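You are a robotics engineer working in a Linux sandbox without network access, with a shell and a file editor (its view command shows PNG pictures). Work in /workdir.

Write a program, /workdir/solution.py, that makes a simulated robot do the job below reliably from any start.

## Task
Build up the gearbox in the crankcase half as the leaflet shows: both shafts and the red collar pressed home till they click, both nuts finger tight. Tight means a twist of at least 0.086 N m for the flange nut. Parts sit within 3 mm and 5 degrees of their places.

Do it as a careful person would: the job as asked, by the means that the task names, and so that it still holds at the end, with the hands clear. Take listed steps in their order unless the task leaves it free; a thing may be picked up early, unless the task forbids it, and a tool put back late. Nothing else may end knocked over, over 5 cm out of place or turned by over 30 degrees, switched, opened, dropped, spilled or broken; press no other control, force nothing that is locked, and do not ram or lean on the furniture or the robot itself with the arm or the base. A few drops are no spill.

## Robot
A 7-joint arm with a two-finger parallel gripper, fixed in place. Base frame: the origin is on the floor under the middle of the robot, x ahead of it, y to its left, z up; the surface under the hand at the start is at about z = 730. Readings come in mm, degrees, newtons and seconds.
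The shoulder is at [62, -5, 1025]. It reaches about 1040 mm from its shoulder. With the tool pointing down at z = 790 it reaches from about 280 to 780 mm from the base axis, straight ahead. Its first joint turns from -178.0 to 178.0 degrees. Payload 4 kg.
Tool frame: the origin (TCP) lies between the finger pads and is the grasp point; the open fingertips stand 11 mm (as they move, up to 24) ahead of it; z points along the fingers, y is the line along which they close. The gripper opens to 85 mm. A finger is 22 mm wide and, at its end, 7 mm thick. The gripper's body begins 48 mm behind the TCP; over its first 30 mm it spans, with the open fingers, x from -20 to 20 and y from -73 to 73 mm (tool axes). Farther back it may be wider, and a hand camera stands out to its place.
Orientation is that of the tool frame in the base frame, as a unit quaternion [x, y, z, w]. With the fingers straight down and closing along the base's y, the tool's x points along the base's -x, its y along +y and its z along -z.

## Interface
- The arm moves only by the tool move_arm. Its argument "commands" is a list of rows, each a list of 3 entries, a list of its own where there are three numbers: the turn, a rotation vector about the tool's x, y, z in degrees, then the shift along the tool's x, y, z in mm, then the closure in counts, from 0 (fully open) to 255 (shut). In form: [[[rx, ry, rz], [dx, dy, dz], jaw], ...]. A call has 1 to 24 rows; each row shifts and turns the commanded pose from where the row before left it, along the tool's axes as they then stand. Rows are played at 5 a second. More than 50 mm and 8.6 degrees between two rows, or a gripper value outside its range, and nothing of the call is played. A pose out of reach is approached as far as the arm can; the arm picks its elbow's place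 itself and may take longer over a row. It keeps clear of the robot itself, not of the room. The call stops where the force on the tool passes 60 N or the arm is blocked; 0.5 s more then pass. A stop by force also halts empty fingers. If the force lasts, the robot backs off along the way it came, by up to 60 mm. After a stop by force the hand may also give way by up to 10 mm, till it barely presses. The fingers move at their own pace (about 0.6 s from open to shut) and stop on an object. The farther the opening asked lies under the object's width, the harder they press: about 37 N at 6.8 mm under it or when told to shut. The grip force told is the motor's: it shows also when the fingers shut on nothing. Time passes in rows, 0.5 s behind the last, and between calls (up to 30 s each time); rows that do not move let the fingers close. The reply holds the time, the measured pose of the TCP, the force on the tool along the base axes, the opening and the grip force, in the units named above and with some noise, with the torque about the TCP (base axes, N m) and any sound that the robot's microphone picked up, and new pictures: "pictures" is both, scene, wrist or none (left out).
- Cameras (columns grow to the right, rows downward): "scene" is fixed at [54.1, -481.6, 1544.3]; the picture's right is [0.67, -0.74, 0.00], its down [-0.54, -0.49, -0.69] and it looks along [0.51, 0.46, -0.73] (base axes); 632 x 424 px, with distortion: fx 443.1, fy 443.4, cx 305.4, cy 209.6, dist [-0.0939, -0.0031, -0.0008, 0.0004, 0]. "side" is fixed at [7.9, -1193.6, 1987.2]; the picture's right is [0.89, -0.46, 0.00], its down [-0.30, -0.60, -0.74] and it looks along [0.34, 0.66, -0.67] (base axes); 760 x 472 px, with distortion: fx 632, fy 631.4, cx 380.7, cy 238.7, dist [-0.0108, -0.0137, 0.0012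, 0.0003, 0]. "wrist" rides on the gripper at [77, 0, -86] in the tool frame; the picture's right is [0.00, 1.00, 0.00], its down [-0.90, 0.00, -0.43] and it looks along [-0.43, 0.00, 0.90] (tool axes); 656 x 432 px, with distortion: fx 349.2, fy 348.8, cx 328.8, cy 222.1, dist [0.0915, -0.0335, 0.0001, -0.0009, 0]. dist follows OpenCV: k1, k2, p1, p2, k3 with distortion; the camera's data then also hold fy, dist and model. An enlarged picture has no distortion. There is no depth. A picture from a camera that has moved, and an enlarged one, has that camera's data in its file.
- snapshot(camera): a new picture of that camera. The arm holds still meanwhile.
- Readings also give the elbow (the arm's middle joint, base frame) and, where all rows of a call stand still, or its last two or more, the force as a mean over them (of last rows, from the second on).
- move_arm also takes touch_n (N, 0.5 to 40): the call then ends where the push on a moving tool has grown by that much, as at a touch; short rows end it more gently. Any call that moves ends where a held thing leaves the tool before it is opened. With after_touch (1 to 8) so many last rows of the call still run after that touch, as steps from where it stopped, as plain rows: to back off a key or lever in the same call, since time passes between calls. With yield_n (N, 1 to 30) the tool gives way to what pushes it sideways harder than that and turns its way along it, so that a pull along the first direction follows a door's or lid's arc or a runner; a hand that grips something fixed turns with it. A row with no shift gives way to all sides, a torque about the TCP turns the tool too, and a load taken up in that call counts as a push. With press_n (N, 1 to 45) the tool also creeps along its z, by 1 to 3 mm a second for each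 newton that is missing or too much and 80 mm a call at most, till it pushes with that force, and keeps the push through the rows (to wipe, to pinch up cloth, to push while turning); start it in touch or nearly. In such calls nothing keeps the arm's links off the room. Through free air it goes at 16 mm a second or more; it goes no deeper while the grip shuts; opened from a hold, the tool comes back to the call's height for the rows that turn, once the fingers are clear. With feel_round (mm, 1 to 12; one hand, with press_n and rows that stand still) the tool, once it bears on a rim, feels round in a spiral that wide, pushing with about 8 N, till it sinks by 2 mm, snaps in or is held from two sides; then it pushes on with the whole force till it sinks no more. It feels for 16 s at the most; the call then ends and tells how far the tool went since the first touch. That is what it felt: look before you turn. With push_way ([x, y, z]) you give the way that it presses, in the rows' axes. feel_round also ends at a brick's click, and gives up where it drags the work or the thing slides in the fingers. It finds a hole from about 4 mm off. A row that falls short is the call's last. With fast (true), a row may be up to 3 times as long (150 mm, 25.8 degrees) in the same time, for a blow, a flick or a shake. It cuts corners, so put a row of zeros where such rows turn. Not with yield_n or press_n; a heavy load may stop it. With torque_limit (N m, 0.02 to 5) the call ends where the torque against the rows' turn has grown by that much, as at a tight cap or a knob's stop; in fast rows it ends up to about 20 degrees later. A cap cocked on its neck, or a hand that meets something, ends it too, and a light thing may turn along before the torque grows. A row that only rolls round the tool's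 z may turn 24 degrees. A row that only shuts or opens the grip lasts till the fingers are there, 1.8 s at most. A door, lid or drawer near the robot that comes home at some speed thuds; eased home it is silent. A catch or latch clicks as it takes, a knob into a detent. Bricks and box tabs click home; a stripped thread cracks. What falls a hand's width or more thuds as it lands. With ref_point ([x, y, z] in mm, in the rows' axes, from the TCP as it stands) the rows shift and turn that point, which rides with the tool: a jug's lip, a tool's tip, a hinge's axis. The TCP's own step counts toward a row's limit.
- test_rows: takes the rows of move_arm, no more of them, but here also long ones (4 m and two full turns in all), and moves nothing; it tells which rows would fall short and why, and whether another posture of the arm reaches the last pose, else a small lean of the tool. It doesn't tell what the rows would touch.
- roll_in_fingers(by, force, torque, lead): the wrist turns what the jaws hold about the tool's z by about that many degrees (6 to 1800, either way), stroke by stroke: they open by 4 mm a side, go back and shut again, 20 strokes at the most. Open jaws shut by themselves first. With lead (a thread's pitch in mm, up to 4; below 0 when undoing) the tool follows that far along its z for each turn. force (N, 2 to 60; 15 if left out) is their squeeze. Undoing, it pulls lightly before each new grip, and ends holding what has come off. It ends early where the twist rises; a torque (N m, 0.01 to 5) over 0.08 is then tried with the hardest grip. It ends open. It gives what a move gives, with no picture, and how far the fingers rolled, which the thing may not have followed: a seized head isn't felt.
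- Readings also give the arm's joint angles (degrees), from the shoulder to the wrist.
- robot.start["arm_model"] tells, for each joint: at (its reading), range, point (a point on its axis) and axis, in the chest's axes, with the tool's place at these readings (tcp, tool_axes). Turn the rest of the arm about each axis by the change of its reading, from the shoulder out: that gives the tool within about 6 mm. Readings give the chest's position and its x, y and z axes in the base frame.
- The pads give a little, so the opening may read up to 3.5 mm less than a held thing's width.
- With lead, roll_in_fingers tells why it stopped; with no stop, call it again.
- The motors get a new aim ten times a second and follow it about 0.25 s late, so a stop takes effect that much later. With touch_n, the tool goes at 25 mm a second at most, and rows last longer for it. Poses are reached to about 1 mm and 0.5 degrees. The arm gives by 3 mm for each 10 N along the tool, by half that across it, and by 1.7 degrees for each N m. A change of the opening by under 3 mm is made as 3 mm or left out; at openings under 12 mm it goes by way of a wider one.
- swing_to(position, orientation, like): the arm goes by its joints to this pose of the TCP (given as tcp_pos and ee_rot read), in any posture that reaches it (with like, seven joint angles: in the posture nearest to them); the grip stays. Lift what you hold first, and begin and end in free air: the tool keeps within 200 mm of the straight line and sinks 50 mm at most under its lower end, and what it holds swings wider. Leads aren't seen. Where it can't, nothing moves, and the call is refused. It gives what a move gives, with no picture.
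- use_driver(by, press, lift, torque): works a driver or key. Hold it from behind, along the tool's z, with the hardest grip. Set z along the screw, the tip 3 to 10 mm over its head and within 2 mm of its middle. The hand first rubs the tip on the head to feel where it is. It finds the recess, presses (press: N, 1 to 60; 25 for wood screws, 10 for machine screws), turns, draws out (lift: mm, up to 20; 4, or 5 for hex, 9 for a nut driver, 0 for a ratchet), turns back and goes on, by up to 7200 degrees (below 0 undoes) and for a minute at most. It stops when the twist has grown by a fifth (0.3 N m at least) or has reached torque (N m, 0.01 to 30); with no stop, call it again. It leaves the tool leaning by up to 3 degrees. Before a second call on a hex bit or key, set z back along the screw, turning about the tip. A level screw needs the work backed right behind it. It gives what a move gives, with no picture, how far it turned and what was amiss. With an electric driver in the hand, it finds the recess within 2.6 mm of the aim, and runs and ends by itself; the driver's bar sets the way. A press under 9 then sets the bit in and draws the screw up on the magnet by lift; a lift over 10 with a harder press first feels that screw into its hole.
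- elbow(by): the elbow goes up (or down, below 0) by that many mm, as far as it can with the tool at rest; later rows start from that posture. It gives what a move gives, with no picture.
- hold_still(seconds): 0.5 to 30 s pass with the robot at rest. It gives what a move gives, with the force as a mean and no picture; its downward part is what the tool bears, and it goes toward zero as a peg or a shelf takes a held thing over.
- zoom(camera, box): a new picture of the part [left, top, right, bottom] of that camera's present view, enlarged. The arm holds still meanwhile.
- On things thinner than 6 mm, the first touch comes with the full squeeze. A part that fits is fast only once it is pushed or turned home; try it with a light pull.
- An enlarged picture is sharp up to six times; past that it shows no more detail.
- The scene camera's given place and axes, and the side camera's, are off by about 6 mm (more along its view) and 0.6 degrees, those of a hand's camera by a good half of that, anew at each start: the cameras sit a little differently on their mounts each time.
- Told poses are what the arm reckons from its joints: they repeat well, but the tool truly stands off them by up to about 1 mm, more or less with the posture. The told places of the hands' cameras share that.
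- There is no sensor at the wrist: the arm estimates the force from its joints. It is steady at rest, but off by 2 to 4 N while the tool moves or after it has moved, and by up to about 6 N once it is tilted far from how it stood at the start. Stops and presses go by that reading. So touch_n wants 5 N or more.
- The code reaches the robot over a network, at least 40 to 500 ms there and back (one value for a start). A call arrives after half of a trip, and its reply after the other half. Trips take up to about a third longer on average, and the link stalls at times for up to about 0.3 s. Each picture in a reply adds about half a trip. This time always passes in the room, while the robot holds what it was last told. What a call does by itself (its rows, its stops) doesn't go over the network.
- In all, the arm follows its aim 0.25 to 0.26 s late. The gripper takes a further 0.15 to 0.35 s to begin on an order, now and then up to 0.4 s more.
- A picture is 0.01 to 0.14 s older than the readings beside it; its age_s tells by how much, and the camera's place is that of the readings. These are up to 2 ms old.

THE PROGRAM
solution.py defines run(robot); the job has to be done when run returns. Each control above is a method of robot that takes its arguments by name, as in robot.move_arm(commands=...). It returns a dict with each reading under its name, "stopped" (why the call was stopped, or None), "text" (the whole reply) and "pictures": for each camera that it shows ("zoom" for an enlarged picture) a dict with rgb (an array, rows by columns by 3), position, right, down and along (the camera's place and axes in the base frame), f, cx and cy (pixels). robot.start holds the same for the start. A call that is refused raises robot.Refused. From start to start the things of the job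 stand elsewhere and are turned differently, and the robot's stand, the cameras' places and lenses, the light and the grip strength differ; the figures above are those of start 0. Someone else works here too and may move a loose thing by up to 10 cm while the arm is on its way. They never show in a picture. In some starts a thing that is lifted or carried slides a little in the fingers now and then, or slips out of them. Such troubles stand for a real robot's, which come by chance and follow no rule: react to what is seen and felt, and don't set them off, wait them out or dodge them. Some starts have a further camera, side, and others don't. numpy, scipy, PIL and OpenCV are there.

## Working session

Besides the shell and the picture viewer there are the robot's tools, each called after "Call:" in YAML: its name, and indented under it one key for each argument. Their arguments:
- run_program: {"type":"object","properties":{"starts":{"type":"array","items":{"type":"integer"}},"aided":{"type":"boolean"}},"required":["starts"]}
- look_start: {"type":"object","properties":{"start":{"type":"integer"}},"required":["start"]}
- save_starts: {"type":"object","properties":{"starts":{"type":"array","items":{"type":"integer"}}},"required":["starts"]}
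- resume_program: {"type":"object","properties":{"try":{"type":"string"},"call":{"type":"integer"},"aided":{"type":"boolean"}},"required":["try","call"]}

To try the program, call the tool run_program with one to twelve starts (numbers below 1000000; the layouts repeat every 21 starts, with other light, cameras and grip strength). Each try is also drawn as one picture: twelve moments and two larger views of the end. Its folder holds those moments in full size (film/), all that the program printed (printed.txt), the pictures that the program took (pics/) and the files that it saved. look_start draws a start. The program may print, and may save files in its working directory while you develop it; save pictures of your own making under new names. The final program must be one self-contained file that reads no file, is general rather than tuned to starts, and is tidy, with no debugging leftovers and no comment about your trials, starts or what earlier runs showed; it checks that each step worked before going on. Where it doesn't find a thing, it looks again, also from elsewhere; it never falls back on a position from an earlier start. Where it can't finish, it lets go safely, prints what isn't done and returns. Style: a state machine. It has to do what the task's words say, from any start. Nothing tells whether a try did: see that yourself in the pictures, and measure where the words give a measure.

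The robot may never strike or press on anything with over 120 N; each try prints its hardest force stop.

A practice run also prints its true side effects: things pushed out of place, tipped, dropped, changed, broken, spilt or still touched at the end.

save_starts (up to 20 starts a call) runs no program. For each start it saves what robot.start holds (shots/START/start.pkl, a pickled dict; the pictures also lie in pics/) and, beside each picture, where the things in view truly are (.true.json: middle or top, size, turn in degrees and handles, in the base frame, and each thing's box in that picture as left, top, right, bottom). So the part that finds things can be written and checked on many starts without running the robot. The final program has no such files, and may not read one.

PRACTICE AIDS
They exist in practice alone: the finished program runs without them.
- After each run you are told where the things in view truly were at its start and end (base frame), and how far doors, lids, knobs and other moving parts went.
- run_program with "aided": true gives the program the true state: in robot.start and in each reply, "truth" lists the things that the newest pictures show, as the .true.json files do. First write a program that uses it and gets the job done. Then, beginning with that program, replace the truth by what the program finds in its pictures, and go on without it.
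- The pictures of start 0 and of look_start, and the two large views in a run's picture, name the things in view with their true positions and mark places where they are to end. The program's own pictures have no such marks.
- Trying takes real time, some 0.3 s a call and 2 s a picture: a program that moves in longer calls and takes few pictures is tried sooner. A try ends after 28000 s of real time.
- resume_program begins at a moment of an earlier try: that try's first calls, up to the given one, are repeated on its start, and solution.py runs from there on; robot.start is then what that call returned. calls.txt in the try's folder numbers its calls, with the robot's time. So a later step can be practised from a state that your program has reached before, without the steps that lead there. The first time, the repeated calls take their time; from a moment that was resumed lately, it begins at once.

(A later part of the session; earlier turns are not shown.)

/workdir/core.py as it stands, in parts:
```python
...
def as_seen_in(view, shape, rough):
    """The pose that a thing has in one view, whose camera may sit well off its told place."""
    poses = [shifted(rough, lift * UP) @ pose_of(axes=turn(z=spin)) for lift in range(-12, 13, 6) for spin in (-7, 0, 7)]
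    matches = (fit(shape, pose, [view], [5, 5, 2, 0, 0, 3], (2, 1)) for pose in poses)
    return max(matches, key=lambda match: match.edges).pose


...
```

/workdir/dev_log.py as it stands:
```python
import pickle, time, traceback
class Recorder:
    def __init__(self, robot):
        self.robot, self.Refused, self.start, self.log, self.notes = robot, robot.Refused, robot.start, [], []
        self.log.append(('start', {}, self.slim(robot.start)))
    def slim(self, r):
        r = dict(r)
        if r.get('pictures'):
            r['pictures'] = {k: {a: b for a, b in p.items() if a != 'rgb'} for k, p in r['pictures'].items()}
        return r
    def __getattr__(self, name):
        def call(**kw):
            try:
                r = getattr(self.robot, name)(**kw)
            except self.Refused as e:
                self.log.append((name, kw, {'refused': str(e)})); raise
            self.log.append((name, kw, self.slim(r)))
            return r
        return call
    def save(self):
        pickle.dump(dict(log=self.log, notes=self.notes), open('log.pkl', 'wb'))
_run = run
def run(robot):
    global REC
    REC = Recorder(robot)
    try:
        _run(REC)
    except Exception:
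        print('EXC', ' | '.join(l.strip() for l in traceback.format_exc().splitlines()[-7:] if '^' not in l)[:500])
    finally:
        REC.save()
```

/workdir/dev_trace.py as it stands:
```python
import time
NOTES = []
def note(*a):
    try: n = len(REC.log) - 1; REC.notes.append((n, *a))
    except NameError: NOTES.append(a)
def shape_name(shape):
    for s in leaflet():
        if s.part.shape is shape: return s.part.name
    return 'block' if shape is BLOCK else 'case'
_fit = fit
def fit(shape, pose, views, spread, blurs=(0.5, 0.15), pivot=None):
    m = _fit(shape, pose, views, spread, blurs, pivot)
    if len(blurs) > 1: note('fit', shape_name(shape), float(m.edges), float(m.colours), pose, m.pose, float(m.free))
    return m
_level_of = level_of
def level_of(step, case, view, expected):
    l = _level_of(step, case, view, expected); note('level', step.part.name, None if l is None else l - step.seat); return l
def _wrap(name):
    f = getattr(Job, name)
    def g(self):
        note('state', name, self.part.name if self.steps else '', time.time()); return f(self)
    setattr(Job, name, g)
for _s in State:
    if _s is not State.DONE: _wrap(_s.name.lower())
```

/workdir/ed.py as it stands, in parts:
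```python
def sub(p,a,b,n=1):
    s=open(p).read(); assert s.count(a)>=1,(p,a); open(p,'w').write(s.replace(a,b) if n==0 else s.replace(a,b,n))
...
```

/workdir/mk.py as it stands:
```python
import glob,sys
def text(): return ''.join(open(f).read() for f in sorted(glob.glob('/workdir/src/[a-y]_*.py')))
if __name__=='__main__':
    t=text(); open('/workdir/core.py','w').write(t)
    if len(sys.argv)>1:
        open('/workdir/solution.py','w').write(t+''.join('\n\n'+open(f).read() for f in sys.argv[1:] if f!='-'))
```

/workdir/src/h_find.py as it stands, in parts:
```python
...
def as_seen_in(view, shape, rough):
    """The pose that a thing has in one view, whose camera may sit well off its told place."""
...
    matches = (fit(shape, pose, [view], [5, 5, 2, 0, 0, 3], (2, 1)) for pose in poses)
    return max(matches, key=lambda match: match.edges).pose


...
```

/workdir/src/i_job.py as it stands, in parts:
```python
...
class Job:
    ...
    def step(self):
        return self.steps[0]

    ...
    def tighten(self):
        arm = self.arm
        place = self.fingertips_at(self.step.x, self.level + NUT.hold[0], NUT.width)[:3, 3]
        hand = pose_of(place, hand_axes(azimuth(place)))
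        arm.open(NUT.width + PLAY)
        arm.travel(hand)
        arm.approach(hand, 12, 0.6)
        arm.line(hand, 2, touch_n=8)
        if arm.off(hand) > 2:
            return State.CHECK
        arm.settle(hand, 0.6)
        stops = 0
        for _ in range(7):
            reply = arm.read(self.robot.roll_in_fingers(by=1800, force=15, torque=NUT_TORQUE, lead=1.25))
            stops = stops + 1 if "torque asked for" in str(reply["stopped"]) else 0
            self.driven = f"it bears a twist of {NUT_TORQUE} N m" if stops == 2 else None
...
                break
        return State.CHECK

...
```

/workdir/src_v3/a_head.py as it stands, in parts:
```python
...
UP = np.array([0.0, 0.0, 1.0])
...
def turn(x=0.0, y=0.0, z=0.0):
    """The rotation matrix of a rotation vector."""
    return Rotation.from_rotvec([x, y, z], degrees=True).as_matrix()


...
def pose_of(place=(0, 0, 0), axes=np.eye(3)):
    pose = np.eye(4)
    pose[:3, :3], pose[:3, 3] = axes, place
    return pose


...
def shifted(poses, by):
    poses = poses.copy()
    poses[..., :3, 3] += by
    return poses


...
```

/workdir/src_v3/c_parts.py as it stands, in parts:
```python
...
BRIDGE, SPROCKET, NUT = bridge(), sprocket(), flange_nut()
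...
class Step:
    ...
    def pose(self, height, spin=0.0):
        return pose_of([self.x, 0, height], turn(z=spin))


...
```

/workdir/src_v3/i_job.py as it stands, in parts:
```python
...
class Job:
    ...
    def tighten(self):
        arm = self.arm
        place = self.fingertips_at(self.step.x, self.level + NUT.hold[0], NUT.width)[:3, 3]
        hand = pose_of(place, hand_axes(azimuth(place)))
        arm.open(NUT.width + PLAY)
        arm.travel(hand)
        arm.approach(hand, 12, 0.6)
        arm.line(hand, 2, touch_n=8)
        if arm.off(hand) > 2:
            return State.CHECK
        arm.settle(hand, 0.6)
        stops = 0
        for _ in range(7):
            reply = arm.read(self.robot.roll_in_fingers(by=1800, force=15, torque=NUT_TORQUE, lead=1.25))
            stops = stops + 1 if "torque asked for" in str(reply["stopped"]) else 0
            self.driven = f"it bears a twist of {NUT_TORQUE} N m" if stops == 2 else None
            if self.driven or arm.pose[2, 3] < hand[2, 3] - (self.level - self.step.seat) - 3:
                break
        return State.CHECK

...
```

```bash
cd /workdir && python3 sm.py 021_start34 530 565 -v | cut -c1-420 | head -60
```

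```text
530 zoom [269, 98, 394, 182]
 level=7.0
flange nut t1113: TIGHTEN@530
531 move 1  t1116 [ 604.1 -209.5  959. ] F [-0.7  0.8 -0.6] w23.6   
532 move 5  t1118 [ 612.5 -208.5  898.6] F [1.1 0.4 1.6] w23.6   
533 move 3 {'touch_n': 9} t1120 [ 612.8 -208.7  877.9] F [ 1.2  0.3 -0.4] w23.6   
534 move 2  t1120 [ 611.5 -209.8  878.5] F [ 1.4  1.  -0.5] w23.6   
535 move 2  t1122 [ 612.2 -208.4  878. ] F [0.5 1.6 0. ] w23.6   
536 move 2  t1122 [ 612.  -208.7  878. ] F [-0.5  1.6  2.7] w23.6   
537 move 2  t1124 [ 612.2 -208.4  878.2] F [ 0.5  0.8 -0.3] w23.6   
538 move 7 {'touch_n': 8} t1126 [ 612.5 -209.7  866.4] F [0.7 0.9 0.6] w23.6   
539 move 2  t1127 [ 611.7 -209.3  866.6] F [ 0.1 -0.5  0.6] w23.6   
540 move 2  t1128 [ 612.2 -208.   866.7] F [ 0.3  0.3 -0.6] w23.6   
541 move 2  t1129 [ 611.3 -209.5  865. ] F [-0.3  0.4 -1.2] w23.6   
542 move 2  t1130 [ 613.  -208.8  866.8] F [0.  2.3 0. ] w23.6   
543 roll 0 {'by': 1800, 'force': 15, 'torque': 0.18, 'lead': 1.25} t1192 [ 612.  -208.9  865.5] F [0.2 3.7 0.2] w22.8   
544 roll 0 {'by': 1800, 'force': 15, 'torque': 0.18, 'lead': 1.25} t1248 [ 612.7 -211.2  867. ] F [0.5 1.9 0.4] w0.0 the grip shut on nothing  
545 roll 0 {'by': 1800, 'force': 15, 'torque': 0.18, 'lead': 1.25} t1248 [ 612.8 -211.5  867.1] F [0.7 1.6 0. ] w0.0 the grip shut on nothing  
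546 roll 0 {'by': 1800, 'force': 15, 'torque': 0.18, 'lead': 1.25} t1249 [ 612.8 -211.5  867.1] F [ 0.8  1.5 -0.1] w0.0 the grip shut on nothing  
547 roll 0 {'by': 1800, 'force': 15, 'torque': 0.18, 'lead': 1.25} t1252 [ 612.8 -211.5  867.1] F [ 0.8  1.5 -0.1] w0.0 the jaws are shut, and hold nothing  
548 roll 0 {'by': 1800, 'force': 15, 'torque': 0.18, 'lead': 1.25} t1254 [ 612.8 -211.5  867.1] F [ 0.7  1.4 -0.1] w0.0 the jaws are shut, and hold nothing  
549 roll 0 {'by': 1800, 'force': 15, 'torque': 0.18, 'lead': 1.25} t1256 [ 612.8 -211.5  867.1] F [0.7 1.5 0. ] w0.0 the jaws are shut, and hold nothing  
flange nut t1256: CHECK@549
550 move 5  t1257 [ 612.9 -211.4  899.7] F [-1.   1.7 -0.6] w22.8   
551 move 1  t1259 [ 612.9 -211.4  899.3] F [-1.1  1.7 -0.6] w85.1   
552 move 6  t1261 [ 605.  -207.9  959.3] F [ 0.4 -0.3 -1.1] w85.1   
553 zoom [125, 0, 530, 270]
 (case 1.03 0.96 0.4 d0.3) (case 0.98 0.96 0.4 d0.2)
554 zoom [270, 100, 396, 183]
 level=1.75
flange nut t1261: TIGHTEN@554
555 move 1  t1264 [ 605.  -207.9  959.3] F [ 0.2 -0.3 -1.1] w23.9   
556 move 5  t1266 [ 611.4 -209.5  898.6] F [0.4 0.8 1.2] w23.9   
557 move 3 {'touch_n': 9} t1267 [ 611.9 -208.5  872.7] F [1.6 1.  0.1] w23.9   
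558 move 6 {'touch_n': 8} t1269 [ 613.2 -209.5  861.4] F [ 1.   2.  -0.2] w23.9   
559 move 2  t1270 [ 611.6 -208.9  860.5] F [ 1.4  2.1 -0.1] w23.9   
560 move 2  t1271 [ 612.6 -208.6  861.6] F [-0.1  0.3 -1.1] w23.9   
561 move 2  t1272 [ 611.8 -209.8  860. ] F [ 1.5 -0.3 -0.9] w23.9   
562 move 2  t1273 [ 612.3 -208.9  861.4] F [ 0.5 -0.9 -1. ] w23.9   
563 roll 0 {'by': 1800, 'force': 15, 'torque': 0.18, 'lead': 1.25} t1329 [ 611.8 -209.1  858.6] F [0.7 0.8 1. ] w22.0 the twist at the wrist rose to the torque asked for  
564 roll 0 {'by': 1800, 'force': 15, 'torque': 0.18, 'lead': 1.25} t1340 [ 611.8 -209.1  858.8] F [ 0.2  1.4 -0.3] w19.9 the twist at the wrist rose to the torque asked for  
flange nut t1340: CHECK@564
565 move 5  t1342 [ 611.4 -209.1  899.2] F [-0.9  1.3  1. ] w23.2   
```

```bash
cd /workdir && python3 - <<'EOF'
from ed import *
sub('src/h_find.py','''    poses = [shifted(rough, lift * UP) @ pose_of(axes=turn(z=spin)) for lift in range(-12, 13, 6) for spin in (-7, 0, 7)]
''','''    poses = [rough @ pose_of(lift * UP, turn(z=spin)) for lift in range(-12, 13, 6) for spin in (-7, 0, 7)]
''')
sub('src/i_job.py','''            if self.driven or arm.pose[2, 3] < hand[2, 3] - (self.level - self.step.seat) - 3:
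                break
''','''            off_the_nut = arm.width < NUT.width / 2 or hand[2, 3] - arm.pose[2, 3] > self.level - self.step.seat + 3
            if self.driven or off_the_nut:
                break
''')
EOF
awk 'length>120' src/*.py; grep -n "def pose_of" -A6 src/a_head.py; cat src/c_parts.py; cat src/g_plan.py
```

```text
34:def pose_of(place=(0, 0, 0), axes=np.eye(3)):
35-    pose = np.eye(4)
36-    pose[:3, :3], pose[:3, 3] = axes, place
37-    return pose
38-
39-
40-def spun(step, end=360):


# ---------------------------------------------------------------- the gearbox

BRIGHT, DARK, STUDS = -21, 21, (-83, 83)    # where the shafts and the studs stand along the case
BORES = {"grey": 6.35, "dark": 7.85}        # of what goes on the shaft of that steel


@dataclass(eq=False)
class Part:
    name: str
    shape: Shape
    width: float                # between the pads
    hold: tuple                 # the stretch of its side, from the underside up, that the pads may take
    bore: float = 0.0           # the diameter of the hole in its middle
    reversible: bool = True     # it fits either way up


def ring(name, colour, bore, radius, height, hold_from=0):
    shape = Shape(Solid(colour, 0, height, Circle(radius, 1), [Circle(bore, 1)]))
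    return Part(name, shape, 2 * radius, (hold_from, height), 2 * bore)


def gear(colour, steel, hub, band, root, tip):
    solids = [Solid(steel, 0, 12, Circle(hub, 1), [Circle(BORES[steel], 1)]),
              Solid(colour, 0.9, 11.1, Circle(band), [Circle(hub)])]
    if root > band + 1:
        solids.append(Solid(steel, 1, 11, Circle(root), [Circle(band)]))
    shape = Shape(*solids, teeth=[Solid(steel, 1, 11, Circle(tip), [Circle(root)])], step=1.3)
    name = f"{colour} ringed {'dark' if steel == 'dark' else 'bright'} gear"
    return Part(name, shape, 2 * tip, (1, 11), 2 * BORES[steel])


def shaft(name, steel, radius, shoulder, length):
    shape = Shape(Solid(steel, 0, length, Circle(radius, 1.2)),
                  Solid(steel, 10, 16, Circle(shoulder, 0.5), [Circle(radius)]))
    return Part(name, shape, 2 * radius, (length - 30, length), reversible=False)


def bearing(x, bottom, top, *radii):
    bore, inner, outer, rim = (Circle(radius, 0, (x, 0)) for radius in radii)
    return [Solid("grey", bottom, top, inner, [bore]), Solid("red", bottom, top, outer, [inner]),
            Solid("grey", bottom, top, rim, [outer])]


def crankcase():
    hollow, floor = Polygon([(101.6, 35.8), (65.8, 60)]), 14
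    solids = [Solid("grey", 0, 30.2, Polygon([(107.6, 39.6), (68, 65.9)]), [hollow]), Solid("grey", 0, floor, hollow),
              *bearing(BRIGHT, floor, 25.9, 6.2, 9.3, 13.6, 20.4), *bearing(DARK, floor, 25.9, 7.6, 10.4, 14, 20.4)]
    for corner in Polygon([(101.5, 37), (65.6, 60.8)]).corners:
        solids.append(Solid("grey", 0, 30.2, Circle(6.6, 0, corner)))
    for x in STUDS:
        solids += [Solid("grey", floor, 36, Circle(10.8, 0, (x, 0))), Solid("grey", 36, 114, Circle(4, 1, (x, 0)))]
    return Shape(*solids, step=1.8)


def bridge():
    holes = [Circle(radius, 0, (x, 0)) for radius, x in zip((4.6, 4.6, 13.6, 17.6), (*STUDS, BRIGHT, DARK))]
    shape = Shape(Solid("grey", 0, 10, Polygon([(97, 12.8), (45, 23)]), holes),
                  *bearing(BRIGHT, 0, 10, 6.35, 8.6, 12, 13.6), *bearing(DARK, 0, 10, 7.85, 10.9, 15.3, 17.6), step=1.5)
    return Part("bearing bridge", shape, 46, (0, 10))


def sprocket():
    shape = Shape(Solid("brass", 0, 10, Circle(13.9, 1), [Circle(7.85, 1)]),
                  Solid("brass", 1.5, 8.5, Circle(22.1), [Circle(13.9)]),
                  teeth=[Solid("brass", 1.5, 8.5, Circle(29), [Circle(22.1)])], step=1.3)
    return Part("front sprocket", shape, 57, (1.5, 8.5), 15.7)


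def flange_nut():
    shape = Shape(Solid("bronze", 1, 2.3, Circle(8.5, 0.4), [Circle(4.3)]),
                  Solid("bronze", 2.3, 12, Polygon([(7.5, 0), (3.75, 6.5)]), [Circle(4.3)]), step=0.7)
    return Part("flange nut", shape, 14, (4, 12), 8.6, reversible=False)


CASE = crankcase()
BLOCK = Shape(Solid("wood", 0, 22, Polygon([(60, 25)])), step=1.5)
SOCKETS = [pose_of([x, 0, 12]) for x in (-32, 32)]      # where the shafts stand in the block
DARK_SHAFT, BRIGHT_SHAFT = SHAFTS = (shaft("dark shaft", "dark", 7.5, 11.5, 114),
                                     shaft("bright shaft", "grey", 6, 10, 88))
GEARS = [(gear("red", "grey", 8.85, 11.3, 11.5, 15.5), gear("red", "dark", 15.85, 20.35, 25.45, 29.5)),
         (gear("yellow", "grey", 11.85, 14.35, 14.5, 18.5), gear("yellow", "dark", 15.85, 20.35, 22.45, 26.5)),
         (gear("green", "grey", 14.35, 17.25, 17.5, 21.5), gear("green", "dark", 15.85, 19.3, 19.5, 23.5)),
         (gear("blue", "grey", 14.35, 18.85, 21.45, 25.5), gear("blue", "dark", 12.8, 15.3, 15.5, 19.5))]
MATES = {dark: bright for bright, dark in GEARS}
SMALL_SPACER = ring("small spacer", "bronze", 6.35, 9.5, 10)
LARGE_SPACER = ring("large spacer", "bronze", 7.85, 13, 10)
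TUBE = ring("distance tube", "grey", 4.5, 10.5, 55, hold_from=28)
SEAL = ring("oil seal", "dark", 7.85, 15, 8)
COLLAR = ring("red collar", "red", 7.85, 12.5, 10)
BRIDGE, SPROCKET, NUT = bridge(), sprocket(), flange_nut()
LOOKALIKES = [(SMALL_SPACER, LARGE_SPACER, NUT), (COLLAR, GEARS[0][0]), *GEARS]


@dataclass(eq=False)
class Step:
    """A part and its place in the case. Heights are those of its underside over the table."""
    part: Part
    x: float
    mouth: float        # where it meets its shaft, stud or bore
    seat: float         # where it ends
    travel: float = 0   # the last of the way, for which it has to be pressed or screwed

    def pose(self, height, spin=0.0):
        return pose_of([self.x, 0, height], turn(z=spin))


def leaflet():
    tops = {BRIGHT: 104, DARK: 130, STUDS[0]: 114, STUDS[1]: 114}

    def onto(x, part, seat, travel=0.0):
        return Step(part, x, tops[x], seat, travel)

    return [Step(DARK_SHAFT, DARK, 25.9, 16, 1.2), Step(BRIGHT_SHAFT, BRIGHT, 25.9, 16, 1.2),
            *(onto(x, part, 32 + 12 * level)
              for level, pair in enumerate(GEARS) for x, part in zip((BRIGHT, DARK), pair)),
            *(onto(x, TUBE, 36) for x in STUDS), onto(BRIGHT, SMALL_SPACER, 80), onto(DARK, LARGE_SPACER, 80),
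            Step(BRIDGE, 0, tops[DARK], 91),
            onto(DARK, SEAL, 101), *(onto(x, NUT, 101, 7.3) for x in STUDS),
            onto(DARK, SPROCKET, 109),
            onto(DARK, COLLAR, 119, 1.3)]


def on_the_table(shape, axes):
    """The pose with these axes in which a shape touches the table at the origin's height."""
    return pose_of(-UP * (shape.body @ axes[2]).min(), axes)


def upside_down(shape, pose):
    return pose @ pose_of(2 * shape.centre, turn(x=180))


@lru_cache
def rests_of(part):
    """The ways in which a part lies still on the table: upright, on its side, upside down."""
    shape, rests = part.shape, [np.eye(4)]
    if part is not BRIDGE:
        sides = [on_the_table(shape, turn(y=tilt)) for tilt in np.arange(85, 99, 0.25)]
        rests.append(min(sides, key=lambda pose: carry(pose, shape.centre)[0, 2]))
    if part is NUT:
        rests.append(upside_down(shape, np.eye(4)))
    return rests


# ---------------------------------------------------------------- grasps

PLAY, NARROW_PLAY = 9.0, 4.0    # how much wider than a part the fingers open
PITCHES = (0, 7, 14, 21, 28, 36, 45, 52, 58, -10, -20, -32, -45, -52, -58)
RAKE_WIDTH = 60


@dataclass
class Grasp:
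    hand: np.ndarray
    pose: np.ndarray    # of the part, with the end that is taken on top
    play: float
    cost: float


@dataclass
class Release:
    pose: np.ndarray    # in which the part is to end
    rise: float         # how far above it the fingers let go
    cost: float


def effort(hands):
    """What it costs to have the hand at each pose: little in the middle of the arm's range, endless beyond."""
    strains = strain(hands)
    return np.where((strains < 1) & (hands[:, 2, 2] < -0.45), 3 * ramp(strains, 0.8, 1) + strains / 4, np.inf)


def upward_along_pads(hands):
    """The shift, in the plane of the pads, that raises each hand by one millimetre."""
    lines = hands[..., :3, 1]
    return (UP - lines * lines[..., 2:]) / (1 - lines[..., 2:] ** 2)


def plain_tries(part):
    """Rows of a spin and a roll of the closing line, a pitch about it and an offset across the pads."""
    spins, rolls = ((0, 180), (-5, -2.5, 0, 2.5, 5)) if part is BRIDGE else (range(0, 360, 15), (0,))
    return np.array([(spin, roll, pitch, -np.sign(pitch) * PAD * share)
                     for spin, roll, pitch in product(spins, rolls, PITCHES)
                     for share in ((0, 0.4, 0.7, 1) if pitch else (0,))])


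def thorough_tries(part, count):
    random = np.random.default_rng(0)
    spins = random.choice([0, 180], count) if part is BRIDGE else random.uniform(0, 360, count)
    return np.column_stack([spins, random.normal(0, 7, count), random.normal(0, 22, count),
                            random.uniform(-PAD, PAD, count)])


def grasps_on(part, pose, tries):
    """Hand poses with the pads as far down over a part's hold as is of use, and their costs."""
    middle, axis = carry(pose, UP * np.mean(part.hold))[0], pose[:3, 2]
    first = 0 if part is BRIDGE else heading(pose[2, :3])       # so that one of the lines is level
    lines = Rotation.from_euler("ZX", tries[:, :2] + [first, 0], degrees=True).apply([0, 1, 0]) @ pose[:3, :3].T
    levels = unit(np.cross(lines, -UP))
    frames = np.stack([levels, lines, np.cross(levels, lines)], axis=-1)
    _, roll, pitch, aside = tries.T
    sin, cos, tip = np.sin(np.radians(pitch)), np.cos(np.radians(pitch)), fingertip(part.width)
    depth = abs(axis @ frames) @ [min(part.width / 2, 10), 0, np.ptp(part.hold) / 2]
    places = np.column_stack([-tip * sin - aside * cos, 0 * depth, depth - tip * cos - PAD * abs(sin)])
    hands = np.tile(np.eye(4), (len(tries), 1, 1))
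    hands[:, :3, :3] = frames @ Rotation.from_euler("y", pitch[:, None], degrees=True).as_matrix()
    hands[:, :3, 3] = middle + np.einsum("nij,nj->ni", frames, places)
    askew, lean = angle_between(hands[:, :3, 2], -axis), angle_between(hands[:, :3, 2], -UP)
    costs = (askew / 25) ** 2 + (lean / 30) ** 2 + (roll / 4) ** 2 + 0.5 * (pitch < 0) + abs(aside) / 50
    usable = (abs(lines[:, 2]) < 0.55) & (askew < (95 if part.reversible else 180)) & (lean < 63)
    return hands[usable], costs[usable]


def contact(part, in_hands):
    """Along what length both pads bear on the part at each of its poses in the hand."""
    low, high = part.hold
    x, _, z = np.moveaxis(carry(in_hands, np.outer(np.linspace(low, high, 30), UP)), -1, 0)
    depth = fingertip(part.width) - z - part.width / 2 * abs(in_hands[:, 1, 2:3])
    return (high - low) * np.mean(ramp(abs(x), PAD, PAD - 4) * ramp(depth, 0, 0.5) * (depth < 36), axis=1)


def squared_up(part, hand, pose):
    """A part's pose in the hand once the pads have shut on it."""
    in_hand = np.linalg.inv(hand) @ pose
    axes = in_hand[:3, :3]
    across = axes[1] * [part is not BRIDGE, 1, 0]
    axes = turn_between(axes @ across, [0, 1, 0]) @ axes
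    if part is not BRIDGE:
        axes = axes @ turn(z=heading(across) - 90)
    middle = UP * np.mean(part.hold)
    return pose_of(carry(in_hand, middle)[0] * [1, 0, 1] - axes @ middle, axes)


def plan_grasps(part, pose, relief, narrow=False, count=60000):
    """For each firm way of holding a part, the best grasp that clears all else; the best of them first."""
    play, tries = (NARROW_PLAY, thorough_tries(part, count)) if narrow else (PLAY, plain_tries(part))
    points = hand_points(round(part.width + play)) + UP * (fingertip(part.width) - fingertip(part.width + play))
    ways = (pose, upside_down(part.shape, pose))[:1 + part.reversible]
    full = min(np.ptp(part.hold) - 2, 22)
    grasps, kinds = [], {}
    for way, some in product(ways, np.array_split(tries, len(tries) // 1000 + 1)):
        hands, costs = grasps_on(part, way, some)
        hopeful = relief.rises(hands, points[::12])[min(MARGINS)] < np.ptp(part.hold) + 10
        hands, costs = hands[hopeful], costs[hopeful]
        for margin, rises in relief.rises(hands, points).items() if len(hands) else ():
            clear = shifted(hands, rises[:, None] * upward_along_pads(hands))
            lengths = contact(part, np.linalg.inv(clear) @ way)
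            totals = costs + effort(clear) + MARGINS[margin] + 6 * ramp(lengths, full, 0)
            grasps += [Grasp(clear[index], way, play, totals[index])
                       for index in np.flatnonzero((lengths > 0.35 * full) & (totals < np.inf))]
    for grasp in sorted(grasps, key=lambda grasp: grasp.cost)[:3000]:
        kinds.setdefault(tuple((squared_up(part, grasp.hand, grasp.pose) * [9, 9, 9, 0.3]).round().ravel()), grasp)
    return list(kinds.values())


def plan_release(part, in_hand, targets, costs, relief, slack):
    """Of the poses that a held part may end in, the best one over which the hand has room within the slack, or None."""
    hands = targets @ np.linalg.inv(in_hand)
    costs = costs + effort(hands) + effort(shifted(hands, 60 * UP))
    usable = np.flatnonzero(np.isfinite(costs))
    points = np.vstack([hand_points(round(part.width + play)) for play in ((PLAY,) if part.bore else (0, PLAY))])
    releases = [Release(targets[index], rise, costs[index] + MARGINS[margin] + rise / 10)
                for margin, rises in relief.rises(hands[usable], points).items()
                for index, rise in zip(usable, rises) if rise <= slack]
    return min(releases, key=lambda release: release.cost, default=None)


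@lru_cache
def landings(part):
    """Poses in which a part may be let go on the table, the base being towards -x, and their costs.

    It should come to stand upright. Failing that it lies on its side, with its top aslant towards the base.
    """
    shape, poses, costs = part.shape, [], []
    tipping = np.degrees(np.arctan2(shape.radius - 1, shape.height / 2))
    tilts = [tilt for tilt in range(-36, 37, 12) if abs(tilt) < 0.6 * tipping and part not in SHAFTS]
    tilts += [sign * angle_between(side[:3, 2], UP) for side in rests_of(part)[1:2] for sign in (1, -1)]
    for tilt, spin in product(tilts, spun(20)):
        pose = spin @ on_the_table(shape, turn(y=tilt))
        middle = carry(pose, shape.centre)[0]
        poses.append(shifted(pose, middle * [-1, -1, 0]))
        costs.append(middle[2] - shape.centre[2] if abs(tilt) < 60 else 30 + abs(abs(heading(pose[:3, 2])) - 125) / 5)
    return np.array(poses), np.array(costs)


def plan_set_down(part, in_hand, spot, relief):
    poses, costs = landings(part)
    return plan_release(part, in_hand, pose_of(spot, turn(z=azimuth(spot))) @ poses, costs, relief, 8)


def way_out(shape, pose, depth_in_others):
    """Poses that lift a thing, each edged aside and tilted as far as it takes to clear what overhangs it."""
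    start = middle = pose_of(carry(pose, shape.centre)[0])
    points, path = carry(np.linalg.inv(start) @ pose, thinned(shape.body, 300)), []

    def freedom(changes):
        depths = depth_in_others(carry(varied(middle, np.zeros(3), changes), points))
        return -ramp(depths, -0.8, 1.5).sum(axis=1) / 30

    for _ in range(14):
        middle = shifted(middle, 2.5 * UP)
        if freedom(np.zeros((1, 6)))[0] < 0:
            change = maximise(freedom, np.array([1.5, 1.5, 0, 4, 4, 0]), rounds=5, count=64)
            middle = varied(middle, np.zeros(3), change[None])[0]
        path.append(middle @ np.linalg.inv(start) @ pose)
    return path


def plan_rake(part, pose, others):
    """The start and end of a stroke that draws a part over free table to where it can be taken, or None."""
    middle, points = carry(pose, part.shape.centre)[0], hand_points(RAKE_WIDTH)
    body = thinned(part.shape.body, 1500)
    own = Relief(np.zeros(CELLS, bool), [(part.shape, pose)])
    strokes = []
    for angle, length in product(range(-60, 61, 15), (35, 60, 85, 110)):
        bearing = azimuth(middle) + angle
        outward = turn(z=bearing)[:, 0]
        swing = wrapped(bearing + 90 - heading(pose[:3, 0]), 180) * (part is BRIDGE)    # it squares up to the fingers
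        swept = np.array([pose_of(pose[:3, 3] - outward * (length - 10) * share, turn(z=swing * share) @ pose[:3, :3])
                          for share in np.linspace(0.2, 1, 7)])
        cost = (others.rises(shifted(swept, 3 * UP), body)[2].max() / 3 + abs(swing) / 20
                + 4 * (not plan_grasps(part, swept[-1], others)) + length * (0.4 - np.cos(np.radians(angle))) / 40)
        for pitch in range(15, 60, 10):
            hand = pose_of(middle, hand_axes(bearing, pitch))
            hand[2, 3] += TABLE + 2.5 - carry(hand, points)[:, 2].min()
            behind = np.array([shifted(hand, outward * way) for way in range(0, 150, 3)])
            start = behind[np.argmin(own.rises(behind, points)[6])]
            hands = np.array([shifted(start, -outward * way) for way in np.linspace(0, length, 12)])
            strokes.append((cost + effort(hands).max() + others.rises(hands, points)[2].max() + pitch / 60,
                            start, hands[-1]))
    cost, start, end = min(strokes, key=lambda stroke: stroke[0])
    return (start, end) if cost < 16 else None


def bearing_hands(part, pose, random, count=4000):
    """Poses of the shut hand that bear on a part's top with the fingertips' lowest corner, and their costs."""
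    body = carry(pose, part.shape.body)
    apart = np.linalg.norm((body - carry(pose, part.shape.centre))[:, :2], axis=1)
    near = apart < part.bore / 2 + 5 + 10 * (part is BRIDGE)
    spots = random.choice(body[near & (body[:, 2] > body[near, 2].max() - 0.5)], count)
    angles = np.column_stack([random.uniform(0, 360, count), random.normal(0, 20, (count, 2)) + [0, 180]])
    hands = np.tile(np.eye(4), (count, 1, 1))
    hands[:, :3, :3] = Rotation.from_euler("ZYX", angles, degrees=True).as_matrix()
    corners = np.sign(-hands[:, 2, :3]) * [PAD, FINGER, fingertip(0)]
    hands[:, :3, 3] = spots - np.einsum("nij,nj->ni", hands[:, :3, :3], corners)
    return hands, effort(hands) + (angle_between(hands[:, :3, 2], -UP) / 25) ** 2


def plan_drag(part, pose, relief, depth_in_others, random):
    """The start and end of a stroke in which the shut fingers slide a part out of a corner, or None."""
    body, points = carry(pose, thinned(part.shape.body, 400)) + 1.5 * UP, hand_points(0)
    hands, costs = bearing_hands(part, pose, random)
    clear = np.flatnonzero((relief.rises(hands, points[::3])[2] < 1) & (costs < np.inf))[:300]
    hands, costs, strokes = hands[clear], costs[clear], []
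    for bearing in range(0, 360, 20) if len(hands) else ():
        way, totals, ends = turn(z=bearing)[:, 0], costs, []
        for length in range(0, 45, 4):
            totals = np.maximum(totals, costs + 5 * relief.rises(shifted(hands, length * way), points)[2])
            if totals.min() > 10 or np.mean(depth_in_others(body + length * way) > 0.8) > 0.02:
                break
            ends.append((totals.min(), hands[np.argmin(totals)], length))
        for cost, start, length in ends[:0:-5]:
            grasps = plan_grasps(part, shifted(pose, length * way), relief, narrow=True, count=8000)
            cost += (grasps[0].cost if grasps else 30 - length / 4) + random.uniform(0, 3)
            strokes.append((cost, start, shifted(start, (length + 2) * way)))
    return min(strokes, key=lambda stroke: stroke[0])[1:] if strokes else None
```

```bash
cd /workdir && for s in 28 30 31 32 33 34 35; do echo "== $s"; python3 sm.py 021_start$s | sed -E 's/([A-Z]{3})[A-Z_]*@/\1@/g' | grep -E "nut|collar|SLIP|lipp|RUM|UNB|SET|DRA|RAK" | cut -c1-260; done
```

```text
== 28
larg..0.0; bearing bridge t975: FIN@424 PIC@427 RAK@427 FIN@433 PIC@438 CAR@443 THR@447 CHE@452 level=-0.25 NEX@457
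oil ..0.5; flan..6.75 -1.0; flan..7.75 0.0; fron..0.0; red collar t1723: FIN@593 PIC@596 CAR@602 THR@606 [611 stopped in row 3: it sank and be] CHE@612 level=1.5 PRE@617 <snap> CHE@624 level=0.5 NEX@630
== 30
flan..7.25 -0.25; flan..7.5 -0.25; fron..1.25; red collar t1404: FIN@598 PIC@601 CAR@606 THR@610 [613 stopped in row 3: it sank and be] CHE@614 level=5.0 PRE@619 <snap> CHE@625 [626 stopped in row 2: the held thing] level=0.25 NEX@631
== 31
dark..; dark..3.25 2.0; brig..2.25 1.25; red ringed bright gear t192: FIN@110 PIC@113 CAR@118 <thud> [120 stopped in row 6: the held thing] CHE@120 level=None level=None FIN@127 PIC@131 CAR@137 SET@140 FIN@145 PIC@151 CAR@156 THR@160 CHE@169 level=0.25 NEX@174
gree..1.25; blue..0.25; blue..0.25; dist..0.5; dist..0.5; smal..1.0; larg..0.25; bear..0.25; oil ..0.25; flan..6.25 -1.0; flan..7.0 -0.5; fron..-0.5; red collar t1555: FIN@625 PIC@628 CAR@634 THR@638 [641 stopped in row 3: it sank and be] CHE@642 level=2.0 PRE
== 32
red collar t1388: FIN@555 PIC@558 CAR@563 THR@567 [573 stopped in row 3: it sank and be] CHE@574 level=0.75 PRE@579 <snap> CHE@589 [590 stopped in row 3: the held thing] level=0.0 NEX@595
== 33
blue..1.25; dist..1.0; dist..-0.75; smal..1.25; larg..0.25; bear..0.0; oil ..2.0; flan..7.25 0.25; flan..6.5 0.0; fron..0.25; red collar t1487: FIN@575 PIC@578 CAR@583 THR@587 [594 stopped in row 3: it sank and be] CHE@597 level=6.25 PRE@602 <snap> CHE@612 [61
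== 34
flan..6.75 -0.25; flange nut t1048: FIN@491 PIC@494 CAR@499 <thud> [501 stopped in row 5: the held thing] CHE@501 level=None level=None FIN@508 PIC@511 CAR@517 THR@521 CHE@525 level=7.0 TIG@530 [544 the grip shut on nothing] [545 the grip shut on nothing] [546
== 35
flan..6.75 -1.25; flan..5.75 -1.75; fron..-1.5; red collar t1539: FIN@595 PIC@598 CAR@603 THR@607 [611 stopped in row 3: it sank and be] CHE@612 level=1.25 PRE@617 <snap> CHE@627 level=0.0 NEX@633
```

```bash
cd /workdir && python3 mk.py dev_trace.py dev_log.py && python3 -c "import solution" && cp -r src src_v4 && df -h . | tail -1 && du -sh runs
```

```text
/dev/vda        252G  7.1G   75G   9% /
5.4G	runs
```

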